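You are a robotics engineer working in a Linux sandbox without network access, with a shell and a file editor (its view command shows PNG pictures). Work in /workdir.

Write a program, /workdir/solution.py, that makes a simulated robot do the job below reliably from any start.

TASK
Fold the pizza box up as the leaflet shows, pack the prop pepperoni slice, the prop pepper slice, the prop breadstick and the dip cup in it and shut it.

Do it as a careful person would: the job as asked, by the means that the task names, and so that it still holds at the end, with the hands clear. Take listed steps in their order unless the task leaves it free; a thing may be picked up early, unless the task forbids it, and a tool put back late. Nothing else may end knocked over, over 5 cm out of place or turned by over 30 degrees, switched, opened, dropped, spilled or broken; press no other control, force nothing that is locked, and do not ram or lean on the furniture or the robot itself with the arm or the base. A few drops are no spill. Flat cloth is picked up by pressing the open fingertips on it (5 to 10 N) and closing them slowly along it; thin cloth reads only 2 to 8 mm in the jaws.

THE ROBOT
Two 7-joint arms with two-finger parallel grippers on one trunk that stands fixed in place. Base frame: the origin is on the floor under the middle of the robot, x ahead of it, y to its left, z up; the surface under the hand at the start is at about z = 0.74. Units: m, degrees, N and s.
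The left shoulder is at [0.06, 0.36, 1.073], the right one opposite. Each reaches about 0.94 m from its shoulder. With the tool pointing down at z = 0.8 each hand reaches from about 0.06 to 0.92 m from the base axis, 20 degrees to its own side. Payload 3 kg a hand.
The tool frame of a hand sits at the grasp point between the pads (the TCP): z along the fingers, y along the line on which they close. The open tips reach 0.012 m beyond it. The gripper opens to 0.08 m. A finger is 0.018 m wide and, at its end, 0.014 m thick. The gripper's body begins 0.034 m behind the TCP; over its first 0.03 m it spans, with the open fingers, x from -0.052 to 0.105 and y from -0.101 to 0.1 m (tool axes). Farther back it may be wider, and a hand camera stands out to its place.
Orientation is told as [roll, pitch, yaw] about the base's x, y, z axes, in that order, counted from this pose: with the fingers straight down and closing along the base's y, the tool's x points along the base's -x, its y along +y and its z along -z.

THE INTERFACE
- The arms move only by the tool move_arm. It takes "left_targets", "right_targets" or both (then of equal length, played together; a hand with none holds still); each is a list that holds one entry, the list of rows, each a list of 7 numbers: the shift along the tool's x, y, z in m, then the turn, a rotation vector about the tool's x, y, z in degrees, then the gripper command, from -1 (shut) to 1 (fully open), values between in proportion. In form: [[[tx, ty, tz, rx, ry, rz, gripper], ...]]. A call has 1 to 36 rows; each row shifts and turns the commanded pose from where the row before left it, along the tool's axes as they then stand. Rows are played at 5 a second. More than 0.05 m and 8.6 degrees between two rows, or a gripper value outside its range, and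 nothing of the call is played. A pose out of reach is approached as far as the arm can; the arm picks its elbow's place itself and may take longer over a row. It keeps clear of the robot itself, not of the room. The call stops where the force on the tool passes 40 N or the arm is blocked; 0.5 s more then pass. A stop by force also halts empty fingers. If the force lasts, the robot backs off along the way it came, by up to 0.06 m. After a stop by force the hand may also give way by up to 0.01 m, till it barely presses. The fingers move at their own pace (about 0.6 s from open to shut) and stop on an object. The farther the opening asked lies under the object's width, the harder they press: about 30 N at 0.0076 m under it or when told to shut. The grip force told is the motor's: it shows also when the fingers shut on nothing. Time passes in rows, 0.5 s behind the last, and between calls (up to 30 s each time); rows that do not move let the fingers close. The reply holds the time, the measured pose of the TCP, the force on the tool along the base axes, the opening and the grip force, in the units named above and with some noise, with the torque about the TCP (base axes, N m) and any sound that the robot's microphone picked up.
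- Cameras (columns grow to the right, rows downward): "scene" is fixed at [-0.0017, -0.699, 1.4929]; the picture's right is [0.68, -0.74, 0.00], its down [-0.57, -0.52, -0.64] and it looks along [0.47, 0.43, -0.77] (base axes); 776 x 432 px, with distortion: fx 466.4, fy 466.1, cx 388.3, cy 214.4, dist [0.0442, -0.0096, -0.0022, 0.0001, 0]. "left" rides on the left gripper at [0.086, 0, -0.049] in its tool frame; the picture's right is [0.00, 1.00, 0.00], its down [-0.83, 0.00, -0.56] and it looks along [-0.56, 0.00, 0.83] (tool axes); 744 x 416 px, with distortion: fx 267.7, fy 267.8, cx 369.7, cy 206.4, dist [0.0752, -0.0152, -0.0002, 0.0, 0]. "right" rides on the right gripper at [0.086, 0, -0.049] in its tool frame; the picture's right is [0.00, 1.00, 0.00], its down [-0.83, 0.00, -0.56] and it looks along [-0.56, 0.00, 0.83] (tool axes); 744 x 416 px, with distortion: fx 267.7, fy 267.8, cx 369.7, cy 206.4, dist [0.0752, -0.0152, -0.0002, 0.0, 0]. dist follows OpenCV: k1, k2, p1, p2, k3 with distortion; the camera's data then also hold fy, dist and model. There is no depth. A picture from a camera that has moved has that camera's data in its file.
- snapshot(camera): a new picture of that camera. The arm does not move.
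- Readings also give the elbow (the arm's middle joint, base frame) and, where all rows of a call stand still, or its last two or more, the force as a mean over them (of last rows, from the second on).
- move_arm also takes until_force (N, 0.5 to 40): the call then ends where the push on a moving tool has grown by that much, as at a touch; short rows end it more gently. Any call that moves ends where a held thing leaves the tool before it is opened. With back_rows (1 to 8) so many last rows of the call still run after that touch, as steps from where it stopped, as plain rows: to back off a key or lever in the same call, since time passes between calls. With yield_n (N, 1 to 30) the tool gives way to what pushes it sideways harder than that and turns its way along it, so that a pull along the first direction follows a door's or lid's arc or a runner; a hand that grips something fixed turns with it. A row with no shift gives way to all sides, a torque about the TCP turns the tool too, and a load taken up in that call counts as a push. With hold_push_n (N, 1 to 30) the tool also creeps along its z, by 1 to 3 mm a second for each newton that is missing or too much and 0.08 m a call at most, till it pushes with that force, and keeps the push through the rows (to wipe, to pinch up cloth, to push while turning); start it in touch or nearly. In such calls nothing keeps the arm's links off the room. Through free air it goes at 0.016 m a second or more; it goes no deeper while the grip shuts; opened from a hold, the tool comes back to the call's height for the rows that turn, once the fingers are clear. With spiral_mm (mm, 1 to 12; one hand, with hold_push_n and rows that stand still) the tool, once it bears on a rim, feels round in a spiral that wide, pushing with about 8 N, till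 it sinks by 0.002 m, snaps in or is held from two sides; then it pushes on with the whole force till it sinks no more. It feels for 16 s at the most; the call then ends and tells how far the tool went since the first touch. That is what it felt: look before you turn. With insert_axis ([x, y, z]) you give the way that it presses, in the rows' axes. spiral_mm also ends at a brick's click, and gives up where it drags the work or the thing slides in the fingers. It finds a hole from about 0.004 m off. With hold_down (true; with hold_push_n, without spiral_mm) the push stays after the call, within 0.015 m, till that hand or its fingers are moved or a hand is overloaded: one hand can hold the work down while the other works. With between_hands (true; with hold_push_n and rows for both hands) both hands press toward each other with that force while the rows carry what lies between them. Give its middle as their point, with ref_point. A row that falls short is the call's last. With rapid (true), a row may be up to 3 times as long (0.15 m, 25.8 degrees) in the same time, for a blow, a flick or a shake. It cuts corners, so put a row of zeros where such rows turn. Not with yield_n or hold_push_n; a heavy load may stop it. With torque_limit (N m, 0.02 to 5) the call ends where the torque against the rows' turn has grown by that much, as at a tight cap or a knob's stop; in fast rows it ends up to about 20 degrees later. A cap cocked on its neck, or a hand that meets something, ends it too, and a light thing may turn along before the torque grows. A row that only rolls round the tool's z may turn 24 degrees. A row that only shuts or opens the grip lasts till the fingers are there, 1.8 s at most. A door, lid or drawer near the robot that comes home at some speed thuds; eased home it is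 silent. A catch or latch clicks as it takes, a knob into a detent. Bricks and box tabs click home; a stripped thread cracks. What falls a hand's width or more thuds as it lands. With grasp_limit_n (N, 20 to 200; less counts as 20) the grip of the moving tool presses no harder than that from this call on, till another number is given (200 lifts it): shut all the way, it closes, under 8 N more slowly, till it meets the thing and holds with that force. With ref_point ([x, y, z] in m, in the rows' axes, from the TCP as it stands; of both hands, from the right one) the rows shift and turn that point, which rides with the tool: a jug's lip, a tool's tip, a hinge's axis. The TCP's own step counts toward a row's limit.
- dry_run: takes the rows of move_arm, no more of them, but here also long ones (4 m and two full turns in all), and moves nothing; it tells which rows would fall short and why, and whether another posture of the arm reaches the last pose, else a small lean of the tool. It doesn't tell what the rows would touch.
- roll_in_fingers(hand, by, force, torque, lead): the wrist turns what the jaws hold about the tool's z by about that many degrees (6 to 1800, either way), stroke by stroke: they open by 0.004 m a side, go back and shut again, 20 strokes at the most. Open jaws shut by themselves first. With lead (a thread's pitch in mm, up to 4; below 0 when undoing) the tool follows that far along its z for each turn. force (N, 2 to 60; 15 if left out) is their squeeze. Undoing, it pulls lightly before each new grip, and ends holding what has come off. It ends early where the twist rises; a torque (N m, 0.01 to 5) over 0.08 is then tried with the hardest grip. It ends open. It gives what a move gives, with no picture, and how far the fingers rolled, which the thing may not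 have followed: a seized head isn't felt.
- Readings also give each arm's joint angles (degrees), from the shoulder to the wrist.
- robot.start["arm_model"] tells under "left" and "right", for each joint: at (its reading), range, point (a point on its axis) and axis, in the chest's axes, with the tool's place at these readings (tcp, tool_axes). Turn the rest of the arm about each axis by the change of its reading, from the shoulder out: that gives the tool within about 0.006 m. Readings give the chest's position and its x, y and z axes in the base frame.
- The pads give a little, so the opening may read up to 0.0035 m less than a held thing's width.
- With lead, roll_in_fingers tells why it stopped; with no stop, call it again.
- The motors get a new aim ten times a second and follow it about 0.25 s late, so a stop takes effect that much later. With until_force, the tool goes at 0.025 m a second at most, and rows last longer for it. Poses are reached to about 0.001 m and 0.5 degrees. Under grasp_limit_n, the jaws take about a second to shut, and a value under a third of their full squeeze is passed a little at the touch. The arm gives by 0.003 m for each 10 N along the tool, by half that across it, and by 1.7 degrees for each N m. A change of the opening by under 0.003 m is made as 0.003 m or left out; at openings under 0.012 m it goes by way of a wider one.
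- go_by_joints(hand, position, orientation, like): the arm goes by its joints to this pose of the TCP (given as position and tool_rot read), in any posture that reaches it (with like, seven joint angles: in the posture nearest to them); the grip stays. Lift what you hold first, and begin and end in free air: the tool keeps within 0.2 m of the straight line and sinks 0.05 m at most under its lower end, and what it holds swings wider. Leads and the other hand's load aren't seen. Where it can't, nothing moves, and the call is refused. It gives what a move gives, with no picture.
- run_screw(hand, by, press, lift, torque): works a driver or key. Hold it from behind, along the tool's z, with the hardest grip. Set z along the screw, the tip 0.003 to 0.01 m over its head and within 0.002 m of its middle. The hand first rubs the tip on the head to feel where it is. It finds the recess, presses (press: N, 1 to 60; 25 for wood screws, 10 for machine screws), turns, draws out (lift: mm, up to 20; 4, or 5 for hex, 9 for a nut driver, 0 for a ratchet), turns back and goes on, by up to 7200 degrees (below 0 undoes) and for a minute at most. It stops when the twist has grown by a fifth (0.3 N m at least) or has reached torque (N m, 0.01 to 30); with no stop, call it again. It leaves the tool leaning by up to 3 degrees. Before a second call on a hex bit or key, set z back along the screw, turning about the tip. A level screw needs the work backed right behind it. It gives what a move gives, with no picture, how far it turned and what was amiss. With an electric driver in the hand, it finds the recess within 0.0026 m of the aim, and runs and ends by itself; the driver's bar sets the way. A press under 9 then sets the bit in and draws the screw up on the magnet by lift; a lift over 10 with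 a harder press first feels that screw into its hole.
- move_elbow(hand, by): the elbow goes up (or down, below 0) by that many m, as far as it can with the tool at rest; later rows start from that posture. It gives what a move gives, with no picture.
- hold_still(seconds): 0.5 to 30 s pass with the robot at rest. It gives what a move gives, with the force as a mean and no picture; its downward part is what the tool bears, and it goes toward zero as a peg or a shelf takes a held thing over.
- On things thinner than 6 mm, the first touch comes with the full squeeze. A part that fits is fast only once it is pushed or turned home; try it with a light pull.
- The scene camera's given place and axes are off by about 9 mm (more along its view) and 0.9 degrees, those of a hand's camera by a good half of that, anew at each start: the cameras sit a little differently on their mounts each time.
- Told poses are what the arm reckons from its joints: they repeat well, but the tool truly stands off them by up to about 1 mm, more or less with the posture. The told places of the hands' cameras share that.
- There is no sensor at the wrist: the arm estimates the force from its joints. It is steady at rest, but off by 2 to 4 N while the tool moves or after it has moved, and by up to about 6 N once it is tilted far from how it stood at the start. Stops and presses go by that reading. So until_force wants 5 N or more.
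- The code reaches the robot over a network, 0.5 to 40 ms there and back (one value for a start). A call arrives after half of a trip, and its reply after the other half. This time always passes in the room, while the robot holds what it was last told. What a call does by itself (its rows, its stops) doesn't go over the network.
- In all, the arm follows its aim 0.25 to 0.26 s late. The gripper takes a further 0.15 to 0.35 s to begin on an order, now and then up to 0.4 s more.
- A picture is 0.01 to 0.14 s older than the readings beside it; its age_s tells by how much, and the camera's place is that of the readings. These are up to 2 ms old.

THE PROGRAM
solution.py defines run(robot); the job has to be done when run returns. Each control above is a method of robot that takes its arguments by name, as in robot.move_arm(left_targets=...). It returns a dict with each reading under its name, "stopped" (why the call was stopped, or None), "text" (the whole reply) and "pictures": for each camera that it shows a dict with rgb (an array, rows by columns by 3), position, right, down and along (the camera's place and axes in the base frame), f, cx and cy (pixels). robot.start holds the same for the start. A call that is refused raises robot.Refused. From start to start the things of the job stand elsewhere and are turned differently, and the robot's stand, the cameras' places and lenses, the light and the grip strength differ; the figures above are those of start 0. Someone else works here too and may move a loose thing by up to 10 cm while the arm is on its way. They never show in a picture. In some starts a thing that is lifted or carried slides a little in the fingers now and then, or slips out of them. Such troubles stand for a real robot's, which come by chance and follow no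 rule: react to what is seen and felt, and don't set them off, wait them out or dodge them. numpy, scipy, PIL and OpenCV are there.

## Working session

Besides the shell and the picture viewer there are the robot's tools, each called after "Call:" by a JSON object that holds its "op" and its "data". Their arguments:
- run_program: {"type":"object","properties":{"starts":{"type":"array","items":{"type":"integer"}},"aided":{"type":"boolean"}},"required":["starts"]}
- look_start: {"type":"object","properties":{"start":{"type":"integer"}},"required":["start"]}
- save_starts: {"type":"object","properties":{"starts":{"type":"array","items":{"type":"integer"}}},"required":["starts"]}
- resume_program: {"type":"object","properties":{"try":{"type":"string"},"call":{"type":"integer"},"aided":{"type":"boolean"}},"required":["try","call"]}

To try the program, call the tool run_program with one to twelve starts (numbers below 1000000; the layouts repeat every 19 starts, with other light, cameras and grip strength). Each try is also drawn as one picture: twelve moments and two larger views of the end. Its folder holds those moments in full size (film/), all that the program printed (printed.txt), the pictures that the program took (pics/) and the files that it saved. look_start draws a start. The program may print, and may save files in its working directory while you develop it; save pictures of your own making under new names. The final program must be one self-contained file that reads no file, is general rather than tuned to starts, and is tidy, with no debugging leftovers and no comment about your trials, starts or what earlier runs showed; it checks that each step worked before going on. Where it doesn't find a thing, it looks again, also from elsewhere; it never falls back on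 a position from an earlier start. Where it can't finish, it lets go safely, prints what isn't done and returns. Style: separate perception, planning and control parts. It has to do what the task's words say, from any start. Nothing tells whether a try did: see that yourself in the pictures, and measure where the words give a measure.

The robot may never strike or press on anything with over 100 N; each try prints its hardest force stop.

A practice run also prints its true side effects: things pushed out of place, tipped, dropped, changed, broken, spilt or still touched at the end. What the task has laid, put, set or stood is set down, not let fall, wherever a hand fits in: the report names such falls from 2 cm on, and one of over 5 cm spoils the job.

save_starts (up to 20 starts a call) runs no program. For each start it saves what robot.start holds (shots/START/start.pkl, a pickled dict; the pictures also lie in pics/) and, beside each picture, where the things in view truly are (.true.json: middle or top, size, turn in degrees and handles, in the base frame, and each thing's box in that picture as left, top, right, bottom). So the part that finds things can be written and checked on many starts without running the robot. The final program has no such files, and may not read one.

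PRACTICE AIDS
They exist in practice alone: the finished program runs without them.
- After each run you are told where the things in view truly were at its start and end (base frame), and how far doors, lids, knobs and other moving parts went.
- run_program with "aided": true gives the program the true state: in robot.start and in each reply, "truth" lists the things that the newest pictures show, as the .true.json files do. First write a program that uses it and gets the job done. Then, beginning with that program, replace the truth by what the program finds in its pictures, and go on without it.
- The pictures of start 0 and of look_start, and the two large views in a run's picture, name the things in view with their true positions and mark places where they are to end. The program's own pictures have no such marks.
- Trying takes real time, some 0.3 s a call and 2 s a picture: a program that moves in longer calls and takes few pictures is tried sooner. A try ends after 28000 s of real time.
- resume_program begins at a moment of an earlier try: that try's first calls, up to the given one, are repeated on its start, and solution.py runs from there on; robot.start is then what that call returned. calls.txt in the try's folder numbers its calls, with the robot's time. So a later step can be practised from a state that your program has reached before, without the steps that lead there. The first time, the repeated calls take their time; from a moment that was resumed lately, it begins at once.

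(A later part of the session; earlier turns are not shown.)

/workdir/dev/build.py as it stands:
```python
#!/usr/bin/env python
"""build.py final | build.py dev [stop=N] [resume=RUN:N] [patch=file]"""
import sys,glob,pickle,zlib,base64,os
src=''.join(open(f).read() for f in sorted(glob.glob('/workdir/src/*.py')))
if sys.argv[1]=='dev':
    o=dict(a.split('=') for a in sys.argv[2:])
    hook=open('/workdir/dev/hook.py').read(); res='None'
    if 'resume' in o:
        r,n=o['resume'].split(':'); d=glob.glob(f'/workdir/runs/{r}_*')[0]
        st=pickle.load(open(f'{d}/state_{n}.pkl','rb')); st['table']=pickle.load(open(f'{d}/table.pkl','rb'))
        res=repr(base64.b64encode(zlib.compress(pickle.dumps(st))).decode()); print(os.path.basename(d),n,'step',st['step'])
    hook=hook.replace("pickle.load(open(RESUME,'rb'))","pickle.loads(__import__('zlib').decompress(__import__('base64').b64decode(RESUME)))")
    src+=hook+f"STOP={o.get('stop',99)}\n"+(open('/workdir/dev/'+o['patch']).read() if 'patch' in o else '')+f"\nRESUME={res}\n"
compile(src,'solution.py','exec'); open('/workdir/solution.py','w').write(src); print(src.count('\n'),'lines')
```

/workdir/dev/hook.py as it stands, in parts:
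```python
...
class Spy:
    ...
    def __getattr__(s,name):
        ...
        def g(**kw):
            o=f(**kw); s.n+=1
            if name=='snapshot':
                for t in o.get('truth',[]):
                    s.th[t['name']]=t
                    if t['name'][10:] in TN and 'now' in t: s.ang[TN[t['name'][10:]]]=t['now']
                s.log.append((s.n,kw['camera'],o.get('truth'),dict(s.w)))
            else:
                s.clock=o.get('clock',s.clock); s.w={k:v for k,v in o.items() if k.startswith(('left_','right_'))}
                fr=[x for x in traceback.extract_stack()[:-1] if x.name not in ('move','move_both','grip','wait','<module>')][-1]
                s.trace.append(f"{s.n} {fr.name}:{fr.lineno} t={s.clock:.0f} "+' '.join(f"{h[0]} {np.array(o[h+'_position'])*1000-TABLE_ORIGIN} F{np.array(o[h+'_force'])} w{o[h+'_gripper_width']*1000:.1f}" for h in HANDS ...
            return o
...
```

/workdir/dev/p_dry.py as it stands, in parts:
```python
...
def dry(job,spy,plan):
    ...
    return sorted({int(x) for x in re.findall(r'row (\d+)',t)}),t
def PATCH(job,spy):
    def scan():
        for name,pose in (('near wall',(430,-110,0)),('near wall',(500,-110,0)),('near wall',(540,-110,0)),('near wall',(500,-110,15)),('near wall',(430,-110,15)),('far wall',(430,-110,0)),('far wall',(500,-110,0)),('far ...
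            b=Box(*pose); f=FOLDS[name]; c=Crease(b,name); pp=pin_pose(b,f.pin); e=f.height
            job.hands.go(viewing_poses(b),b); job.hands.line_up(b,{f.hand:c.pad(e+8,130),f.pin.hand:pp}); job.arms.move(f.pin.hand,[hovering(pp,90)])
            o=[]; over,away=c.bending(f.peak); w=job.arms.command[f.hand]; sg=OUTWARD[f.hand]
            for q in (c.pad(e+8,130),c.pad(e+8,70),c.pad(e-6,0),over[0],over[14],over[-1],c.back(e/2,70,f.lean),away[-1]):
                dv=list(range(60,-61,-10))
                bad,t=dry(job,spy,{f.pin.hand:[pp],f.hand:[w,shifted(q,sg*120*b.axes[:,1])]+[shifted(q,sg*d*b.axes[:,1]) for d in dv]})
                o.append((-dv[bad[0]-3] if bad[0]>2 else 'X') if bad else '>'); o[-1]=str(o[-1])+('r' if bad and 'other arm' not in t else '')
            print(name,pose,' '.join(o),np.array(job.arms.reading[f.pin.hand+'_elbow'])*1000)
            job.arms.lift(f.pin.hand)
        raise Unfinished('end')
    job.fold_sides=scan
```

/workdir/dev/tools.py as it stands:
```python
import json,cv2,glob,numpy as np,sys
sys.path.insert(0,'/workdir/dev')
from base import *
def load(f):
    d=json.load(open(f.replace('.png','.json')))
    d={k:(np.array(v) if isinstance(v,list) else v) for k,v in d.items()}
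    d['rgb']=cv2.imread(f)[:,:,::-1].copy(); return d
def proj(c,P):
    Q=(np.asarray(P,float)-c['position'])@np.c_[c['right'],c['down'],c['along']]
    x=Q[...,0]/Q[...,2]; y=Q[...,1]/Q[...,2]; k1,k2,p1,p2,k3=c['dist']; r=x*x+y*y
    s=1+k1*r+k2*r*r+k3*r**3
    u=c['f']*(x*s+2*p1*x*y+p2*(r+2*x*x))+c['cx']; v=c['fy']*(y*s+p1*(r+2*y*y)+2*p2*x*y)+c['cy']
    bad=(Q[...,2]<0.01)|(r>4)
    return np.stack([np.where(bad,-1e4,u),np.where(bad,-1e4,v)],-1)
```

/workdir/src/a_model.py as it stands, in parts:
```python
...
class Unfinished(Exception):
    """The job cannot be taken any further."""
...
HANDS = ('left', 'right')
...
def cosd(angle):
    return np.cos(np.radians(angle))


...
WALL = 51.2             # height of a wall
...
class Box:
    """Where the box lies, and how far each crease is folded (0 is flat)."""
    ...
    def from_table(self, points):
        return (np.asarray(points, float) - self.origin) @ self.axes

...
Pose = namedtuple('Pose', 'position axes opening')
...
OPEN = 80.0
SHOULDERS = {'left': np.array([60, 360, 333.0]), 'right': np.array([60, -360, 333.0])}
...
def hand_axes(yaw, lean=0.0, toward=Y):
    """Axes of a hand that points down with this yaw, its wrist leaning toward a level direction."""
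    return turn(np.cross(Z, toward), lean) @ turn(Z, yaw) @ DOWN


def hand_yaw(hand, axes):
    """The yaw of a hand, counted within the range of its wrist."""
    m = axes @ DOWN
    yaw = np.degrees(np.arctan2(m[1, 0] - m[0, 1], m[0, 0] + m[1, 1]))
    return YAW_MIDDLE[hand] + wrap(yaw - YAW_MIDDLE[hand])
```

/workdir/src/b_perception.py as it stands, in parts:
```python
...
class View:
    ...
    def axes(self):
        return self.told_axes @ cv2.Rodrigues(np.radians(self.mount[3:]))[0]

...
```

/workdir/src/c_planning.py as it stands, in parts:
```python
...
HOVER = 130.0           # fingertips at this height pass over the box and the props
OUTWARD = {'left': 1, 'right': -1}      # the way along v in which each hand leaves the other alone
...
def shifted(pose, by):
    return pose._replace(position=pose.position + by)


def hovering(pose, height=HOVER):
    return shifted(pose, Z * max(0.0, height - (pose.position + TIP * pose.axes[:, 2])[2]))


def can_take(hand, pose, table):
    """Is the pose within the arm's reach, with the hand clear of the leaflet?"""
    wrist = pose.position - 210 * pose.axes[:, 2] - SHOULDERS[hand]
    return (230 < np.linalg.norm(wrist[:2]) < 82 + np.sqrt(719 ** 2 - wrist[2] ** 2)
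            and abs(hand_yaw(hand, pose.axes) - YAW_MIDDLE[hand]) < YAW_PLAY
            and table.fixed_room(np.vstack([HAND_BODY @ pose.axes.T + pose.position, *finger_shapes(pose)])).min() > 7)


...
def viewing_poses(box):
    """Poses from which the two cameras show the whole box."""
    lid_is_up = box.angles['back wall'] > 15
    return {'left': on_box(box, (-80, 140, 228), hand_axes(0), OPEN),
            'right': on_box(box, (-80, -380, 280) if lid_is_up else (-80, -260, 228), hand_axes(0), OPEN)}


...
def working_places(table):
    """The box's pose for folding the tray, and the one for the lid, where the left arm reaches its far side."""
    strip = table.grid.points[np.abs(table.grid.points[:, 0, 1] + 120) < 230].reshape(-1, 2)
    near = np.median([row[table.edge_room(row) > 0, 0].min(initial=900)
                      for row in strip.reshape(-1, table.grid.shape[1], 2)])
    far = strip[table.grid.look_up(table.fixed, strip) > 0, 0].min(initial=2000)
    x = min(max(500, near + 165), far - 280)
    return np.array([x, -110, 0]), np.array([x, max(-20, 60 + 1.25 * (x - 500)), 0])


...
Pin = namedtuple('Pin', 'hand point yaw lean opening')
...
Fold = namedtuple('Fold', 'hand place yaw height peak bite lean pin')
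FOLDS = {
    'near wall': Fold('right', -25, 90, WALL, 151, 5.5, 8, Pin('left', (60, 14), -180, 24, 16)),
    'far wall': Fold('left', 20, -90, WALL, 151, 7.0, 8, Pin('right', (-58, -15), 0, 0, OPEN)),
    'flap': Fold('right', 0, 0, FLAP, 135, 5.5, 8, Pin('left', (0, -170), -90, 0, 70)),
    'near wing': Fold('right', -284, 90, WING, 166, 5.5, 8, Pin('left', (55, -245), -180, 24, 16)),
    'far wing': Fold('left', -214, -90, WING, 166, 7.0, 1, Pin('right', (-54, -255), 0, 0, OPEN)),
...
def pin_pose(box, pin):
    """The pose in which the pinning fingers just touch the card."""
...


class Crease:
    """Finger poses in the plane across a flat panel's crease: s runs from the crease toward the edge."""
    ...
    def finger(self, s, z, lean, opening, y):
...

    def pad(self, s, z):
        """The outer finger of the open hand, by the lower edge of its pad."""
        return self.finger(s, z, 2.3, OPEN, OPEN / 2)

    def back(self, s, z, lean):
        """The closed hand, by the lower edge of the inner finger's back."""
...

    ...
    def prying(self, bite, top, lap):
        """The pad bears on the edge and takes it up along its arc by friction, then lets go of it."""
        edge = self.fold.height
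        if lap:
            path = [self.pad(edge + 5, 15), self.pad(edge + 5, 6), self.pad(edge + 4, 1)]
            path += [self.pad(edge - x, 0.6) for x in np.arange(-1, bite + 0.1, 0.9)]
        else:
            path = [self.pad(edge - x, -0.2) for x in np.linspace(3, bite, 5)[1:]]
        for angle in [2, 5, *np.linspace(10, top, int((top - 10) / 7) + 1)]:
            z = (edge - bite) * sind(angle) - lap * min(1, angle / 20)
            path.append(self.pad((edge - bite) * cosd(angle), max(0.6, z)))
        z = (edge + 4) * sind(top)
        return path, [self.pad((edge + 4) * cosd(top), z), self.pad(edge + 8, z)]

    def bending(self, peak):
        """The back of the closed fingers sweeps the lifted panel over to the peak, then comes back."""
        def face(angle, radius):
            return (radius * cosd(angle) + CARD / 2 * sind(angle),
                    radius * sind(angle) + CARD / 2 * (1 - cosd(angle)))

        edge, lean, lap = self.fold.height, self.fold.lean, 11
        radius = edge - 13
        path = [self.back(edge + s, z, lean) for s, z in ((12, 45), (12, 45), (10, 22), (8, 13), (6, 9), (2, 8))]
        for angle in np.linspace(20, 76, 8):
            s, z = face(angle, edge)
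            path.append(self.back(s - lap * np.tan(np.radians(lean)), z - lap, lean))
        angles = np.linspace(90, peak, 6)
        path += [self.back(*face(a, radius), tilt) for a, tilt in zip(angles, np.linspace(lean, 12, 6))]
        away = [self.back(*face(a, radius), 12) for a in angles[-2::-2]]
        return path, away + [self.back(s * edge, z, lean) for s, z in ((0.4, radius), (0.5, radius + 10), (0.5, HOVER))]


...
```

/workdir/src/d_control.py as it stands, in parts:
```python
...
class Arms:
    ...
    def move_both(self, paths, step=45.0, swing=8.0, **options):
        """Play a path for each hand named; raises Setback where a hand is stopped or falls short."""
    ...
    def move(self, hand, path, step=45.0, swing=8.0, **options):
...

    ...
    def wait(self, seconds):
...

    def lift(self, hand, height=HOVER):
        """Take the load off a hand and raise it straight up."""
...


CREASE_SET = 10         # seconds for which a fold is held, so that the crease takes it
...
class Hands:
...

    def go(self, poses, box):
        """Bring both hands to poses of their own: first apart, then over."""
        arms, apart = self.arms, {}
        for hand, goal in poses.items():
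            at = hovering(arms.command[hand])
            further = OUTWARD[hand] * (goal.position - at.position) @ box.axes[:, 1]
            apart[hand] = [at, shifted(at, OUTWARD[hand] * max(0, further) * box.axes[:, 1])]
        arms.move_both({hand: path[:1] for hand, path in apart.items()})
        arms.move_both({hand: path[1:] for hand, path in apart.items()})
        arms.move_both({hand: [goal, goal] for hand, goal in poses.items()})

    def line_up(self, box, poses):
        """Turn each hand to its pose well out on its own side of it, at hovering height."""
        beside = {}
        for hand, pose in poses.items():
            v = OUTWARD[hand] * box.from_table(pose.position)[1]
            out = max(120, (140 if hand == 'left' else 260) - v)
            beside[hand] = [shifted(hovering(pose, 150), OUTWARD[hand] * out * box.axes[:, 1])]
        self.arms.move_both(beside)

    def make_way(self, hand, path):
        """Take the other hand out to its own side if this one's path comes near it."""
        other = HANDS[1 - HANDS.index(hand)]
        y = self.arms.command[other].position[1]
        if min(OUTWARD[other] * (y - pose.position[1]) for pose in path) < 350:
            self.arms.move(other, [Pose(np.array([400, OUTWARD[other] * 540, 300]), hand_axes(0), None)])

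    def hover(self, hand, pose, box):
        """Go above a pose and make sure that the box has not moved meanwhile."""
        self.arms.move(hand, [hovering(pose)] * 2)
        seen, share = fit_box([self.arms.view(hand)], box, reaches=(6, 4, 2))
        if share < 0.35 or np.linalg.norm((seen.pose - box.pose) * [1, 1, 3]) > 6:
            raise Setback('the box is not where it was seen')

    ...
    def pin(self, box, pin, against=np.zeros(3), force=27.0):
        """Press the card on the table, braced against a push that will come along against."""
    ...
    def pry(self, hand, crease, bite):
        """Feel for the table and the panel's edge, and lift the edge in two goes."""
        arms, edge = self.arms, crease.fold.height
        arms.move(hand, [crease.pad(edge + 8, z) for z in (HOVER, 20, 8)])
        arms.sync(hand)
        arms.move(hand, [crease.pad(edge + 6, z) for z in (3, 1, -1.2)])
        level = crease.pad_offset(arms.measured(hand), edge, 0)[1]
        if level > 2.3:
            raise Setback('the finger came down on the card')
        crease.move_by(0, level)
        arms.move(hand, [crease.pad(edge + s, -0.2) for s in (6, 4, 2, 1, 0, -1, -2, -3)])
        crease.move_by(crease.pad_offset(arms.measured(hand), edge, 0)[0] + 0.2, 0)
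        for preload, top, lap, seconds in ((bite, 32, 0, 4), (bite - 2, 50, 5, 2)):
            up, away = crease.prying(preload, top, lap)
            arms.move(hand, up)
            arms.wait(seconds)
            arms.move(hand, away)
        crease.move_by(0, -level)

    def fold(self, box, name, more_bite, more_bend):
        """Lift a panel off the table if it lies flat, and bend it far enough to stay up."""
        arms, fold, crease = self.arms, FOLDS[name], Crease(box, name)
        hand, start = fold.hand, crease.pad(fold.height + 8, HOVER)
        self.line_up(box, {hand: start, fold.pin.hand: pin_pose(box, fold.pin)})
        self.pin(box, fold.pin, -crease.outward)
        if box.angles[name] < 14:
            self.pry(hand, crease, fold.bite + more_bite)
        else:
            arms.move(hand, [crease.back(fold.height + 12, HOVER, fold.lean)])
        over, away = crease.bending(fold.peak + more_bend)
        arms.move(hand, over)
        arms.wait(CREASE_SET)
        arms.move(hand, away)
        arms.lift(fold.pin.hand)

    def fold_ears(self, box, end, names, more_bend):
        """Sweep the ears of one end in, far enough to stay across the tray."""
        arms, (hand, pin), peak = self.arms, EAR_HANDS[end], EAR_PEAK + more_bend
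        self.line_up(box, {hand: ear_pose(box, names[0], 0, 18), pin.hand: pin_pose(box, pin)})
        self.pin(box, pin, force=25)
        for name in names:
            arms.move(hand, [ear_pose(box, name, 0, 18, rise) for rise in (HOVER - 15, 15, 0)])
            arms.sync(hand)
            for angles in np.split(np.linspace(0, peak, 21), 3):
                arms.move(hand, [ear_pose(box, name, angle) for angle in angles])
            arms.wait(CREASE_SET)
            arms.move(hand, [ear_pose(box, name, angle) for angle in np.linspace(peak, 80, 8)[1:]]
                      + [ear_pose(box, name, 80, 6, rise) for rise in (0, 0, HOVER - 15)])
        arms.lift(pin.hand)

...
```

```bash
cd /workdir && cat dev/lay.py | cut -c1-250; python dev/lay.py; cat dev/tab.py | cut -c1-200; python dev/tab.py 2>&1 | tail -22; nproc
```

```text
import json,glob,numpy as np
def things(k):
    th={}
    for f in glob.glob(f'/workdir/shots/{k}/pics/*.true.json'):
        for t in json.load(open(f))['things']: th[t['name']]=t
    return th
if __name__=='__main__':
  for k in range(19):
    th=things(k); b=th['pizza box']; c=np.array(b['centre'][:2]); a=np.radians(b['yaw']-180); B=np.array([[np.cos(a),-np.sin(a)],[np.sin(a),np.cos(a)]])
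    P=lambda u,v:c+B@np.array([u,v])/1000
    L=np.array([.06,.36]);R=np.array([.06,-.36]); d=lambda s,p:np.linalg.norm(s-p)
    l=th.get('leaflet')
    s=f"{k:2d} box {c} yaw {b['yaw']%360:.0f} Lhold {d(L,P(0,70)):.2f} Lpush {d(L,P(-102,80)):.2f} Rfar {d(R,P(102,-80)):.2f}"
    if l: s+=f" leaf {l['centre'][:2]} {l['yaw']:.0f}"
    s+=' props '+' '.join(str(np.round(B.T@(np.array(t['centre'][:2])-c)*1000).astype(int)).replace('  ',' ') for n,t in th.items() if n.startswith(('prop','dip')))
    print(s)
 0 box [ 0.456 -0.199] yaw 151 Lhold 0.66 Lpush 0.56 Rfar 0.45 leaf [0.853, -0.268] -86 props [-208 371] [ 64 343] [ -3 412] [-223 227]
 1 box [ 0.555 -0.224] yaw 174 Lhold 0.72 Lpush 0.64 Rfar 0.59 props [-30 390] [121 325] [-44 277] [133 474]
 2 box [ 0.619 -0.096] yaw 175 Lhold 0.68 Lpush 0.59 Rfar 0.68 props [212 371] [-10 292] [ 44 448] [-172 313]
 3 box [ 0.643 -0.117] yaw 150 Lhold 0.75 Lpush 0.64 Rfar 0.64 props [-310 207] [-210 370] [-116 472] [-327 362]
 4 box [ 0.577 -0.093] yaw 178 Lhold 0.65 Lpush 0.56 Rfar 0.64 props [-23 481] [105 284] [-85 293] [-224 328]
 5 box [ 0.52  -0.373] yaw 148 Lhold 0.84 Lpush 0.74 Rfar 0.52 props [-202 513] [-92 272] [-305 340] [-80 444]
 6 box [ 0.645 -0.218] yaw 179 Lhold 0.78 Lpush 0.69 Rfar 0.69 props [-160 225] [234 302] [-48 308] [ 70 292]
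 7 box [ 0.631 -0.15 ] yaw 182 Lhold 0.72 Lpush 0.64 Rfar 0.69 props [-14 360] [ 94 282] [-152 424] [ 95 433]
 8 box [ 0.645 -0.125] yaw 214 Lhold 0.69 Lpush 0.66 Rfar 0.75 props [153 236] [337 135] [255 53] [289 223]
 9 box [ 0.561 -0.149] yaw 212 Lhold 0.65 Lpush 0.62 Rfar 0.66 props [319 42] [225 99] [305 228] [153 202]
10 box [ 0.468 -0.335] yaw 182 Lhold 0.75 Lpush 0.69 Rfar 0.52 props [140 362] [ 6 379] [201 458] [262 362]
11 box [ 0.685 -0.244] yaw 178 Lhold 0.82 Lpush 0.74 Rfar 0.72 props [-124 412] [ 97 505] [-20 253] [ 76 412]
12 box [ 0.569 -0.284] yaw 141 Lhold 0.81 Lpush 0.71 Rfar 0.54 props [-270 255] [-80 289] [-66 439] [-306 413]
13 box [ 0.43  -0.162] yaw 190 Lhold 0.58 Lpush 0.53 Rfar 0.50 props [128 448] [171 249] [379 306] [349 155]
14 box [ 0.553 -0.274] yaw 191 Lhold 0.74 Lpush 0.69 Rfar 0.61 props [-163 397] [ 11 397] [ 82 248] [174 467]
15 box [ 0.593 -0.225] yaw 178 Lhold 0.74 Lpush 0.66 Rfar 0.63 props [ 97 496] [ 46 271] [-115 273] [ 26 388]
16 box [ 0.546 -0.208] yaw 133 Lhold 0.75 Lpush 0.65 Rfar 0.50 props [-189 206] [-87 273] [-132 372] [-245  34]
17 box [ 0.636 -0.1  ] yaw 164 Lhold 0.71 Lpush 0.61 Rfar 0.67 props [ 17 332] [121 437] [-43 498] [-196 414]
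18 box [ 0.524 -0.144] yaw 190 Lhold 0.63 Lpush 0.56 Rfar 0.60 props [388 263] [252 258] [255 17] [239 133]
from tools import *
import pickle
half=[(0,201),(34,201),(36,205),(65,205),(67,201),(85,201),(88,152),(131,152),(141,132),(142.7,95),(142.7,-95),(141,-132),(131,-152),(88,-152),(110,-165),(129,-200),(129,-308),(88,-327),(82,-331),(71,
OUTL=np.array(half+[(-u,v) for u,v in half[::-1]])
tiles=[]; r=0.004
for i in range(19):
    s=pickle.load(open(f'/workdir/shots/{i}/start.pkl','rb'))
    th={}
    for f in glob.glob(f'/workdir/shots/{i}/pics/*.true.json'):
        for t in json.load(open(f))['things']: th[t['name']]=t
    xs=np.arange(1.1,0.15,-r); ys=np.arange(0.6,-0.9,-r)
    Yg,Xg=np.meshgrid(ys,xs); P=np.stack([Xg,Yg,0*Xg+0.74],-1)
    c=s['pictures']['scene']; m=proj(c,P).astype(np.float32)
    im=cv2.remap(c['rgb'][:,:,::-1].copy(),m[...,0],m[...,1],cv2.INTER_LINEAR)
    px=lambda Q:np.int32(np.c_[(0.6-Q[:,1])/r,(1.1-Q[:,0])/r])
    b=th['pizza box']; cv2.polylines(im,[px(OUTL/1000@rot(Z,b['yaw']-180)[:2,:2].T+b['centre'][:2])],True,(0,0,255),1)
    cv2.polylines(im,[px(OUTL/1000+[0.5,-0.12])],True,(0,255,0),1)
    for n,t in th.items():
        if n.startswith(('prop','dip','leaf')):
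            a,bb=np.array(t['size'][:2])/2
            cv2.polylines(im,[px(np.array([[a,bb],[a,-bb],[-a,-bb],[-a,bb]])@rot(Z,t['yaw'])[:2,:2].T+t['centre'][:2])],True,(0,255,255),1)
    cv2.putText(im,str(i),(5,20),0,0.7,(0,0,255),2)
    tiles.append(im)
tiles.append(0*tiles[0])
cv2.imwrite('/workdir/v/a.png',np.vstack([np.hstack(tiles[j:j+4]) for j in range(0,20,4)]))
2
```

```bash
cd /workdir && python - <<'EOF'
import re
p='src/c_planning.py'; s=open(p).read()
s=s.replace('''    wrist = pose.position - 210 * pose.axes[:, 2] - SHOULDERS[hand]
    return (230 < np.linalg.norm(wrist[:2])''','''    wrist = from_shoulder(hand, pose)
    return (280 < np.linalg.norm(wrist[:2])''')
s=s.replace('''def can_take(hand, pose, table):''','''def from_shoulder(hand, pose):
    """Where the wrist is, counted from the shoulder."""
    return pose.position - 210 * pose.axes[:, 2] - SHOULDERS[hand]


def at_ease(hand, pose):
    """The pose moved away from the robot until the arm is not folded up tight."""
    while np.linalg.norm(from_shoulder(hand, pose)[:2]) < 320:
        pose = shifted(pose, 5 * X)
    return pose


def can_take(hand, pose, table):''')
s=s.replace("return np.array([x, -110, 0]), np.array","return np.array([x, -110 + 0.6 * max(0, 500 - x), 0]), np.array")
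s=s.replace('''        return path, away + [self.back(s * edge, z, lean) for s, z in ((0.4, radius), (0.5, radius + 10), (0.5, HOVER))]''','''        return path, away + [self.back(s * edge, z, lean) for s, z in ((0.4, radius), (0.6, radius))]''')
open(p,'w').write(s)
p='src/d_control.py'; s=open(p).read()
s=s.replace('''        arms, apart = self.arms, {}
        for hand, goal in poses.items():''','''        arms, apart = self.arms, {}
        poses = {hand: at_ease(hand, pose) for hand, pose in poses.items()}
        for hand, goal in poses.items():''')
s=s.replace("beside[hand] = [shifted(hovering(pose, 150), OUTWARD[hand] * out * box.axes[:, 1])]","beside[hand] = [at_ease(hand, shifted(hovering(pose, 150), OUTWARD[hand] * out * box.axes[:, 1]))]")
s=s.replace("arms.move(hand, [crease.pad(edge + 8, z) for z in (HOVER, 20, 8)])","arms.move(hand, [crease.pad(edge + 8, 8)])")
old=s[s.index("    def fold(self, box, name, more_bite"):s.index("    def fold_ears")]
new='''    def fold(self, box, name, more_bite, more_bend):
        """Lift a panel off the table if it lies flat, and bend it far enough to stay up.

        The right wrist works under the left forearm, so it goes down first and comes up last.
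        """
        arms, fold, crease = self.arms, FOLDS[name], Crease(box, name)
        hand, is_flat = fold.hand, box.angles[name] < 14
        over, away = crease.bending(fold.peak + more_bend)
        ready = crease.pad(fold.height + 8, 20) if is_flat else over[0]
        self.line_up(box, {hand: ready, fold.pin.hand: pin_pose(box, fold.pin)})
        if hand == 'right':
            self.hover(hand, ready, box)
            arms.move(hand, [ready])
        self.pin(box, fold.pin, -crease.outward)
        if hand == 'left':
            arms.move(hand, [hovering(ready), ready])
        if is_flat:
            self.pry(hand, crease, fold.bite + more_bite)
        arms.move(hand, over)
        arms.wait(CREASE_SET)
        arms.move(hand, away)
        for hand in HANDS:
            arms.lift(hand)

'''
s=s.replace(old,new)
open(p,'w').write(s)
p='dev/p_dry.py'; s=open(p).read()
s=s[:s.index('def PATCH')]+'''def PATCH(job,spy):
    def scan():
        for z in (12,100,250):
            at=job.arms.command['right']; xs=list(range(400,230,-10))
            bad,t=dry(job,spy,{'right':[Pose(np.array([x,-360,z]),hand_axes(0),None) for x in xs]}); print('min r',z,xs[bad[0]-1]-60 if bad else '<')
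        for name,pose in (('near wall',(420,-62,0)),('near wall',(500,-110,0)),('near wall',(540,-110,0)),('near wall',(500,-110,12)),('far wall',(420,-62,0)),('far wall',(500,-110,0)),('far wall',(540,-110,0)),('near wing',(420,-20,0)),('near wing',(500,60,0)),('near wing',(540,110,0)),('far wing',(420,-20,0)),('far wing',(500,60,0)),('far wing',(540,110,0))):
          try:
            b=Box(*pose); f=FOLDS[name]; c=Crease(b,name); pp=pin_pose(b,f.pin); e=f.height
            job.hands.go(viewing_poses(b),b); job.hands.line_up(b,{f.hand:c.pad(e+8,130),f.pin.hand:pp}); job.arms.move(f.pin.hand,[hovering(pp,90)])
            o=[]; over,away=c.bending(f.peak); w=job.arms.command[f.hand]; sg=OUTWARD[f.hand]
            for q in (c.pad(e+8,20),c.pad(e-6,0),c.pad(e*.6,35),over[0],over[14],over[-1],away[-1]):
                dv=list(range(60,-61,-10))
                bad,t=dry(job,spy,{f.pin.hand:[pp],f.hand:[w,shifted(q,sg*120*b.axes[:,1])]+[shifted(q,sg*d*b.axes[:,1]) for d in dv]})
                o.append((-dv[bad[0]-3] if bad[0]>2 else 'X') if bad else '>'); o[-1]=str(o[-1])+('r' if bad and 'other arm' not in t else '')
            print(name,pose,' '.join(o),np.array(job.arms.reading[f.pin.hand+'_elbow'])*1000)
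            job.arms.lift(f.pin.hand)
          except Setback as ex: print(name,pose,ex,spy.trace[-1][-170:])
        raise Unfinished('end')
    job.fold_sides=scan
'''
open(p,'w').write(s)
EOF
python dev/build.py dev resume=062:117 patch=p_dry.py
```

```text
062_start3 117 step 2
1814 lines
```

Call:
{"op": "resume_program", "data": {"try": "062_start3", "call": 117}}

```text
start 3: the program ran to its end; ended at 328 s after 159 calls; force stops 0; side effects: none; picture: runs/065_start3/film.png
truly, at the start (base frame, m): pizza box middle [0.643, -0.117, 0.741], turned 150.0 degrees; prop pepperoni slice middle [0.478, 0.217, 0.751], turned 111.0 degrees; pizza box inside top [0.643, -0.119, 0.743], turned 150.0 degrees; prop pepper slice middle [0.646, 0.308, 0.751], turned 128.0 degrees; prop breadstick middle [0.779, 0.35, 0.751], turned -109.0 degrees; dip cup middle [0.541, 0.36, 0.753], turned -30.0 degrees; pizza box right back ear middle [0.481, -0.164, 0.741], turned to 0.0 degrees (shut 90.0, open 0.0); pizza box right side middle [0.542, -0.058, 0.741], turned to 0.0 degrees (shut 90.0, open 0.0); pizza box back wall middle [0.582, -0.223, 0.741], turned to -0.0 degrees (shut 90.0, open 0.0); pizza box right lid wing middle [0.429, -0.273, 0.741], turned to 0.0 degrees (shut 90.0, open 0.0); pizza box lid middle [0.523, -0.324, 0.741], turned to 0.0 degrees (shut 90.0, open 0.0); pizza box right front ear middle [0.604, 0.048, 0.741], turned to -0.0 degrees (shut 90.0, open 0.0); pizza box left back ear middle [0.683, -0.281, 0.741], turned to 0.0 degrees (shut 90.0, open 0.0); pizza box left side middle [0.745, -0.176, 0.741], turned to 0.0 degrees (shut 90.0, open 0.0); pizza box front wall middle [0.705, -0.011, 0.741], turned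 to -0.0 degrees (shut 90.0, open 0.0); pizza box left lid wing middle [0.614, -0.381, 0.741], turned to 0.0 degrees (shut 90.0, open 0.0)
truly, at the end (base frame, m): pizza box middle [0.495, -0.115, 0.741], turned 176.0 degrees; prop pepperoni slice middle [0.411, 0.252, 0.751], turned 171.0 degrees; pizza box inside top [0.495, -0.117, 0.743], turned 176.0 degrees; prop pepper slice middle [0.646, 0.308, 0.751], turned 128.0 degrees; prop breadstick middle [0.779, 0.35, 0.751], turned -109.0 degrees; dip cup middle [0.541, 0.36, 0.753], turned -30.0 degrees; pizza box back wall middle [0.487, -0.237, 0.741], turned to -0.0 degrees (shut 90.0, open 0.0); pizza box right side middle [0.378, -0.108, 0.742], turned to 0.0 degrees (shut 90.0, open 0.0); pizza box left side middle [0.612, -0.123, 0.742], turned to 0.0 degrees (shut 90.0, open 0.0); pizza box right back ear middle [0.371, -0.229, 0.742], turned to 0.0 degrees (shut 90.0, open 0.0); pizza box left back ear middle [0.604, -0.244, 0.742], turned to 0.0 degrees (shut 90.0, open 0.0); pizza box front wall middle [0.503, 0.007, 0.742], turned to 0.0 degrees (shut 90.0, open 0.0); pizza box wall top middle [0.504, 0.036, 0.742], turned to 0.0 degrees (shut 90.0, open 0.0); pizza box right front ear middle [0.386, 0.014, 0.742], turned to 0.0 degrees (shut 90.0, open 0.0); pizza box left front ear middle [0.619, 0.0, 0.742], turned to 0.1 degrees (shut 90.0, open 0.0); pizza box lid middle [0.48, -0.354, 0.741], turned to 0.0 degrees (shut 90.0, open 0.0)
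truly, parts that move: pizza box right back ear turns from 90 (shut) to 0 (open) degrees: 0 at the start, 0 to 0 on the way, 0 at the end; pizza box right side turns from 90 (shut) to 0 (open) degrees: 0 at the start, 0 to 0 on the way, 0 at the end; pizza box back wall turns from 90 (shut) to 0 (open) degrees: -0 at the start, -0 to -0 on the way, -0 at the end; pizza box right lid wing turns from 90 (shut) to 0 (open) degrees: 0 at the start, 0 to 0 on the way, 0 at the end; pizza box lid turns from 90 (shut) to 0 (open) degrees: 0 at the start, 0 to 0 on the way, 0 at the end; pizza box right front ear turns from 90 (shut) to 0 (open) degrees: -0 at the start, -0 to -0 on the way, 0 at the end; pizza box left back ear turns from 90 (shut) to 0 (open) degrees: 0 at the start, 0 to 0 on the way, 0 at the end; pizza box left side turns from 90 (shut) to 0 (open) degrees: 0 at the start, 0 to 0 on the way, 0 at the end
min r 12 200
min r 100 250
min r 250 210
near wall (420, -62, 0) > 60 30 Xr 50 60 > [ 184.9  193.1 1323.9]
near wall (500, -110, 0) > 10 -20 > 40 60 > [ 227.9  171.3 1279.9]
near wall (540, -110, 0) 30 0 -20 > 40 60 > [ 247.9  169.1 1260. ]
near wall (500, -110, 12) 40 0 -20 > 40 40 > [ 212.   164.  1285.9]
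far wall (420, -62, 0) 30 20 20 > 60 20 > [ 167.9 -311.1 1376.9]
far wall (500, -110, 0) 20 10 10 40r 30 10 > [ 199.1 -328.  1367. ]
far wall (540, -110, 0) 10 0 0 -10r 20 0 30r [ 220.9 -331.  1356.1]
near wing (420, -20, 0) a pose was out of reach    3.6 -1.1] w80.0 left hand out of reach, approached as far as the arm can: row 8 (row 8: joint 1, 2 at its end (1 is at the shoulder); short by 0.041 m and 0.0 degrees)
near wing (500, 60, 0) a pose was out of reach 1.6 1.8 0.4] w80.0 left hand out of reach, approached as far as the arm can: row 9 (row 9: joint 1, 2 at its end (1 is at the shoulder); short by 0.025 m and 0.0 degrees)
near wing (540, 110, 0) Xr Xr Xr Xr Xr Xr Xr [ 385.8  371.2 1068.9]
far wing (420, -20, 0) Xr Xr Xr Xr Xr Xr Xr [  96.9 -321.1 1395.1]
far wing (500, 60, 0) -60r -60r -60r Xr -60r -60r -60r [ 180.  -342.  1375.8]
far wing (540, 110, 0) -60r -60r -50r -60r -60r -60r -60r [ 219.9 -340.9 1357.1]
STOPPED fold the side walls : end
    194 lift:1091 t=325 l [635.8 250.1 162.7] F[-0.6 -0.5  1.1] w79.5 r [ 486.1 -145.2  142.7] F[ 1.9  1.8 -3.8] w80.0 
clicks 0 real 211s
```

```bash
cd /workdir && python - <<'EOF'
import pickle,numpy as np
s=pickle.load(open('shots/3/start.pkl','rb'))
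m=s['arm_model']
for h in ('left','right'):
    print(h, {k:v for k,v in m[h].items() if k!='joints'} if isinstance(m[h],dict) else '')
    for j in (m[h]['joints'] if isinstance(m[h],dict) and 'joints' in m[h] else m[h]): print('  ',j)
EOF
grep -n "joint 1" runs/065_*/trace.txt | cut -c1-330; grep -B3 -m1 "joint 1" runs/065_*/trace.txt | cut -c1-200; ls runs/065_start3; head -c 600 runs/065_start3/calls.txt
```

```text
left {'at': [2.85, -25.94, 5.15, 156.46, 2.96, 49.44, 5.58], 'range': [[-164.0, 164.0], [-99.0, 99.0], [-164.0, 164.0], [6.0, 174.0], [-164.0, 164.0], [-33.0, 179.0], [-209.0, 119.0]], 'point': [[0.06, 0.36, 0.0], [0.06, 0.36, 0.0], [-0.078, 0.3669, 0.2842], [-0.0046, 0.3558, 0.3201], [0.3386, 0.3182, 0.1329], [0.3386, 0.3182, 0.1329], [0.4262, 0.3097, 0.0259]], 'axis': [[0.0, 0.0, -1.0], [0.0497, 0.9988, 0.0], [0.4368, -0.0217, -0.8993], [0.13, 0.9907, 0.0392], [-0.756, 0.0735, 0.6505], [0.0967, 0.9953, 0.0], [0.0003, 0.0, 1.0]], 'slides': [False, False, False, False, False, False, False], 'tcp': [0.4261, 0.3097, -0.0741], 'tool_axes': [[-1.0, -0.0005, 0.0003], [-0.0005, 1.0, 0.0], [-0.0003, 0.0, -1.0]]}
   at
   range
   point
   axis
   slides
   tcp
   tool_axes
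right {'at': [20.05, -5.26, 5.16, 129.27, 0.55, 56.0, 24.82], 'range': [[-164.0, 164.0], [-99.0, 99.0], [-164.0, 164.0], [6.0, 174.0], [-164.0, 164.0], [-33.0, 179.0], [-209.0, 119.0]], 'point': [[0.06, -0.36, 0.0], [0.06, -0.36, 0.0], [0.0328, -0.3699, 0.3147], [0.1071, -0.3349, 0.3222], [0.4374, -0.1809, 0.1756], [0.4374, -0.1809, 0.1756], [0.5172, -0.1439, 0.0686]], 'axis': [[0.0, 0.0, 1.0], [-0.3429, 0.9394, 0.0], [-0.0861, -0.0314, 0.9958], [-0.4256, 0.9049, -0.0082], [0.7518, 0.3485, -0.5597], [-0.4207, 0.9072, -0.0002], [-0.0004, -0.0004, -1.0]], 'slides': [False, False, False, False, False, False, False], 'tcp': [0.5171, -0.144, -0.0314], 'tool_axes': [[-1.0, -0.001, 0.0004], [-0.001, 1.0, -0.0004], [-0.0004, -0.0004, -1.0]]}
   at
   range
   point
   axis
   slides
   tcp
   tool_axes
48:165 scan:1802 t=255 l [ 475.5 -178.8  112.8] F[0.1 0.2 1.9] w15.8 r [ 382.2 -424.6  162.3] F[ 2.   3.6 -1.1] w80.0 left hand out of reach, approached as far as the arm can: row 8 (row 8: joint 1, 2 at its end (1 is at the shoulder); short by 0.041 m and 0.0 degrees)
53:170 scan:1802 t=272 l [ 555.1 -155.5  105.3] F[0.3 0.7 1.7] w15.8 r [ 402.  -344.8  162.5] F[1.6 1.8 0.4] w80.0 left hand out of reach, approached as far as the arm can: row 9 (row 9: joint 1, 2 at its end (1 is at the shoulder); short by 0.025 m and 0.0 degrees)
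162 go:1118 t=244 l [652.4 118.7 160.4] F[ 0.3 -0.2  1.7] w79.8 r [ 482.4 -281.   141.7] F[ 1.8  2.9 -1.5] w80.0 
163 go:1119 t=248 l [341.3 120.2 237.8] F[ 1.2 -0.7  2. ] w79.8 r [ 370.7 -280.3  240.2] F[0.9 1.3 0.8] w80.0 
164 line_up:1128 t=253 l [476.8 118.6 158.8] F[-0.1  0.   1. ] w15.8 r [ 382.  -424.4  162.4] F[ 3.6  2.5 -2. ] w80.0 
165 scan:1802 t=255 l [ 475.5 -178.8  112.8] F[0.1 0.2 1.9] w15.8 r [ 382.2 -424.6  162.3] F[ 2.   3.6 -1.1] w80.0 left hand out of reach, approached as far as the arm can: row 8 (row 8: joint 1, 2 at
calls.txt
film
film.png
pics
printed.txt
solution.py
trace.txt
truth.pkl
1 1.2 s move_arm
2 2.8 s move_arm
3 4.3 s move_arm
4 4.3 s snapshot
5 4.3 s snapshot
6 5.0 s move_arm
7 6.0 s move_arm
8 8.7 s move_arm
9 8.7 s snapshot
10 8.7 s snapshot
11 9.4 s move_arm
12 10.1 s move_arm
13 13.1 s move_arm
14 13.1 s snapshot
15 13.1 s snapshot
16 15.6 s move_arm
17 16.3 s move_arm
18 22.2 s move_arm
19 22.2 s snapshot
20 22.3 s snapshot
21 24.9 s move_arm
22 24.9 s snapshot
23 26.3 s move_arm
24 28.0 s move_arm
25 33.3 s move_arm
26 35.2 s move_arm
27 37.1 s move_arm
28 38.4 s move_arm
29 39.1 s move_arm
30 39.9 s move_arm
31 42.0 s move_arm
32 42.0 s snapshot
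33 42.0 s sn
```

```bash
cd /workdir && python - <<'EOF'
p='src/c_planning.py'; s=open(p).read()
s=s.replace('''def from_shoulder(hand, pose):''','''def upright(hand, pose):
    return pose._replace(axes=hand_axes(hand_yaw(hand, pose.axes)))


def from_shoulder(hand, pose):''')
s=s.replace('''    def pad(self, s, z):
        """The outer finger of the open hand, by the lower edge of its pad."""
        return self.finger(s, z, 2.3, OPEN, OPEN / 2)''','''    def pad(self, s, z, angle=0):
        """The outer finger of the open hand, by the lower edge of its pad; it leans back as the panel rises."""
        return self.finger(s, z, 2.3 + angle / 6, OPEN, OPEN / 2)''')
s=s.replace("path.append(self.pad((edge - bite) * cosd(angle), max(0.6, z)))","path.append(self.pad((edge - bite) * cosd(angle), max(0.6, z), angle))")
s=s.replace("return path, [self.pad((edge + 4) * cosd(top), z), self.pad(edge + 8, z)]","return path, [self.pad((edge + 4) * cosd(top), z, top), self.pad(edge + 8, z, top)]")
s=s.replace("Fold('right', -25, 90, WALL, 151, 5.5, 8, Pin('left', (60, 14), -180, 24, 16))","Fold('right', -32, 90, WALL, 151, 5.5, 8, Pin('left', (60, 22), -180, 24, 16))")
s=s.replace("Fold('left', 20, -90, WALL, 151, 7.0, 8, Pin('right', (-58, -15), 0, 0, OPEN))","Fold('left', 30, -90, WALL, 151, 7.0, 8, Pin('right', (-58, -24), 0, 0, OPEN))")
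open(p,'w').write(s)
p='src/d_control.py'; s=open(p).read()
old=s[s.index("    def go(self, poses, box):"):s.index("    def make_way")]
new='''    def go(self, poses, box):
        """Bring both hands to poses of their own: first up, then apart, then over."""
        arms, apart = self.arms, {}
        poses = {hand: at_ease(hand, pose) for hand, pose in poses.items()}
        for hand, goal in poses.items():
            at, out = hovering(arms.command[hand]), OUTWARD[hand] * box.axes[:, 1]
            further = max(0, (goal.position - at.position) @ out)
            apart[hand] = [at] + [at_ease(hand, upright(hand, shifted(at, by * out)))
                                  for by in (min(further, 100), further)]
        arms.move_both({hand: path[:1] for hand, path in apart.items()})
        arms.move_both({hand: path[1:] for hand, path in apart.items()})
        arms.move_both({hand: [goal, goal] for hand, goal in poses.items()})

    def line_up(self, box, poses):
        """Turn each hand to the yaw of its pose well out on its own side of it, at hovering height."""
        beside = {}
        for hand, pose in poses.items():
            v = OUTWARD[hand] * box.from_table(pose.position)[1]
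            out = max(120, (140 if hand == 'left' else 260) - v) * OUTWARD[hand] * box.axes[:, 1]
            beside[hand] = [at_ease(hand, upright(hand, shifted(hovering(pose, 150), out)))]
        self.arms.move_both(beside)

'''
s=s.replace(old,new)
s=s.replace('''        """Go above a pose and make sure that the box has not moved meanwhile."""
        self.arms.move(hand, [hovering(pose)] * 2)
''','''        """Go above a pose, leaning only at the last, and make sure that the box has not moved meanwhile."""
        above = hovering(pose)
        way = self.arms.command[hand].position - above.position
        near = shifted(above, way * 100 / max(100, np.linalg.norm(way)))
        self.arms.move(hand, [upright(hand, near), above, above])
''')
open(p,'w').write(s)
p='dev/hook.py'; s=open(p).read()
s=s.replace(""" w{o[h+'_gripper_width']*1000:.1f}" for h in HANDS)+' '+""",""" w{o[h+'_gripper_width']*1000:.1f}" for h in HANDS)+' J'+' '.join(str(np.int32(o[h+'_joint angles'])).replace('  ',' ').replace('  ',' ') for h in HANDS)+' '+""")
open(p,'w').write(s)
p='dev/p_dry.py'; s=open(p).read()
s=s.replace("job.arms.move(f.pin.hand,[hovering(pp,90)])","job.hands.hover(f.pin.hand,pp,b)")
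s=s.replace("c.pad(e*.6,35)","c.pad(e*.6,35,50)")
s=s.replace("    def scan():\n","    def scan():\n        global fit_box\n        fit_box=lambda v,b,**k:(b,1)\n")
s=s.replace("for z in (12,100,250):","for z in ():").replace("('near wall',(500,-110,12)),","")
s=s.replace("np.array(job.arms.reading[f.pin.hand+'_elbow'])*1000","np.int32(job.arms.reading[f.pin.hand+'_joint angles'])")
open(p,'w').write(s)
EOF
python dev/build.py dev resume=062:117 patch=p_dry.py
```

```text
062_start3 117 step 2
1824 lines
```

Call:
{"op": "resume_program", "data": {"try": "062_start3", "call": 117}}

```text
start 3: the program ran to its end; ended at 318 s after 171 calls; force stops 0; side effects: none; picture: runs/066_start3/film.png
truly, at the start (base frame, m): pizza box middle [0.643, -0.117, 0.741], turned 150.0 degrees; prop pepperoni slice middle [0.478, 0.217, 0.751], turned 111.0 degrees; pizza box inside top [0.643, -0.119, 0.743], turned 150.0 degrees; prop pepper slice middle [0.646, 0.308, 0.751], turned 128.0 degrees; prop breadstick middle [0.779, 0.35, 0.751], turned -109.0 degrees; dip cup middle [0.541, 0.36, 0.753], turned -30.0 degrees; pizza box right back ear middle [0.481, -0.164, 0.741], turned to 0.0 degrees (shut 90.0, open 0.0); pizza box right side middle [0.542, -0.058, 0.741], turned to 0.0 degrees (shut 90.0, open 0.0); pizza box back wall middle [0.582, -0.223, 0.741], turned to -0.0 degrees (shut 90.0, open 0.0); pizza box right lid wing middle [0.429, -0.273, 0.741], turned to 0.0 degrees (shut 90.0, open 0.0); pizza box lid middle [0.523, -0.324, 0.741], turned to 0.0 degrees (shut 90.0, open 0.0); pizza box right front ear middle [0.604, 0.048, 0.741], turned to -0.0 degrees (shut 90.0, open 0.0); pizza box left back ear middle [0.683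, -0.281, 0.741], turned to 0.0 degrees (shut 90.0, open 0.0); pizza box left side middle [0.745, -0.176, 0.741], turned to 0.0 degrees (shut 90.0, open 0.0); pizza box front wall middle [0.705, -0.011, 0.741], turned to -0.0 degrees (shut 90.0, open 0.0); pizza box left lid wing middle [0.614, -0.381, 0.741], turned to 0.0 degrees (shut 90.0, open 0.0)
truly, at the end (base frame, m): pizza box middle [0.495, -0.115, 0.741], turned 176.0 degrees; prop pepperoni slice middle [0.411, 0.252, 0.751], turned 171.0 degrees; pizza box inside top [0.495, -0.117, 0.743], turned 176.0 degrees; prop pepper slice middle [0.646, 0.308, 0.751], turned 128.0 degrees; prop breadstick middle [0.779, 0.35, 0.751], turned -109.0 degrees; dip cup middle [0.541, 0.36, 0.753], turned -30.0 degrees; pizza box back wall middle [0.487, -0.237, 0.741], turned to -0.0 degrees (shut 90.0, open 0.0); pizza box right side middle [0.378, -0.108, 0.742], turned to 0.0 degrees (shut 90.0, open 0.0); pizza box left side middle [0.612, -0.123, 0.742], turned to 0.0 degrees (shut 90.0, open 0.0); pizza box right back ear middle [0.371, -0.229, 0.742], turned to 0.0 degrees (shut 90.0, open 0.0); pizza box front wall middle [0.503, 0.007, 0.742], turned to 0.0 degrees (shut 90.0, open 0.0); pizza box left back ear middle [0.604, -0.244, 0.742], turned to 0.0 degrees (shut 90.0, open 0.0); pizza box wall top middle [0.504, 0.036, 0.742], turned to 0.0 degrees (shut 90.0, open 0.0); pizza box right front ear middle [0.386, 0.014, 0.742], turned to 0.0 degrees (shut 90.0, open 0.0); pizza box left front ear middle [0.619, 0.0, 0.742], turned to 0.1 degrees (shut 90.0, open 0.0); pizza box lid middle [0.48, -0.354, 0.741], turned to 0.0 degrees (shut 90.0, open 0.0)
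truly, parts that move: pizza box right back ear turns from 90 (shut) to 0 (open) degrees: 0 at the start, 0 to 0 on the way, 0 at the end; pizza box right side turns from 90 (shut) to 0 (open) degrees: 0 at the start, 0 to 0 on the way, 0 at the end; pizza box back wall turns from 90 (shut) to 0 (open) degrees: -0 at the start, -0 to -0 on the way, -0 at the end; pizza box right lid wing turns from 90 (shut) to 0 (open) degrees: 0 at the start, 0 to 0 on the way, 0 at the end; pizza box lid turns from 90 (shut) to 0 (open) degrees: 0 at the start, 0 to 0 on the way, 0 at the end; pizza box right front ear turns from 90 (shut) to 0 (open) degrees: -0 at the start, -0 to -0 on the way, 0 at the end; pizza box left back ear turns from 90 (shut) to 0 (open) degrees: 0 at the start, 0 to 0 on the way, 0 at the end; pizza box left side turns from 90 (shut) to 0 (open) degrees: 0 at the start, 0 to 0 on the way, 0 at the end
near wall (420, -62, 0) > > 40 Xr 60 > > [  43   18    0  128   48   23 -180]
near wall (500, -110, 0) 40 10 20 > 50 50 > [  40   30    0  109   38   29 -171]
near wall (540, -110, 0) 40 20 10 > 40 30 > [  38   34   -1  102   37   33 -172]
far wall (420, -62, 0) 60 50 50 > > 40 > [ -7  -3  51 154   6  27  37]
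far wall (500, -110, 0) 40 30 40 50r 60 40 > [ -8   3  38 148  -4  29  34]
far wall (540, -110, 0) 30 20 30 0r 40 20 40r [ -8   9  35 141 -10  31  35]
near wing (420, -20, 0) Xr 0 -60 Xr X Xr X [  72   42  -20   92   48   34 -158]
near wing (500, 60, 0) 0 -10 -10 > 20 10 60 [  57   40  -12   94   44   35 -166]
near wing (540, 110, 0) 0 -20 -10 > 30 10 > [  51   39  -12   94   44   37 -171]
far wing (420, -20, 0) 20 10 20 30r 20 20 30 [-10 -18  32 170  21  27   1]
far wing (500, 60, 0) 0 0 0 30r 0 0 20 [-15   0  39 152   0  28  22]
far wing (540, 110, 0) 0 -10 0 30r 0 0 10 [-12   9  38 141 -11  31  35]
STOPPED fold the side walls : end
    202 lift:1095 t=316 l [640.7 248.5 156.1] F[ 0.3 -0.2  0.3] w80.0 r [ 485.5 -144.7  141.5] F[ 1.   1.  -2.1] w80.0 J[ 51 27 -42 117 26 44 -97] [-12 9 38 141 -11 31 35] 
clicks 0 real 218s
```

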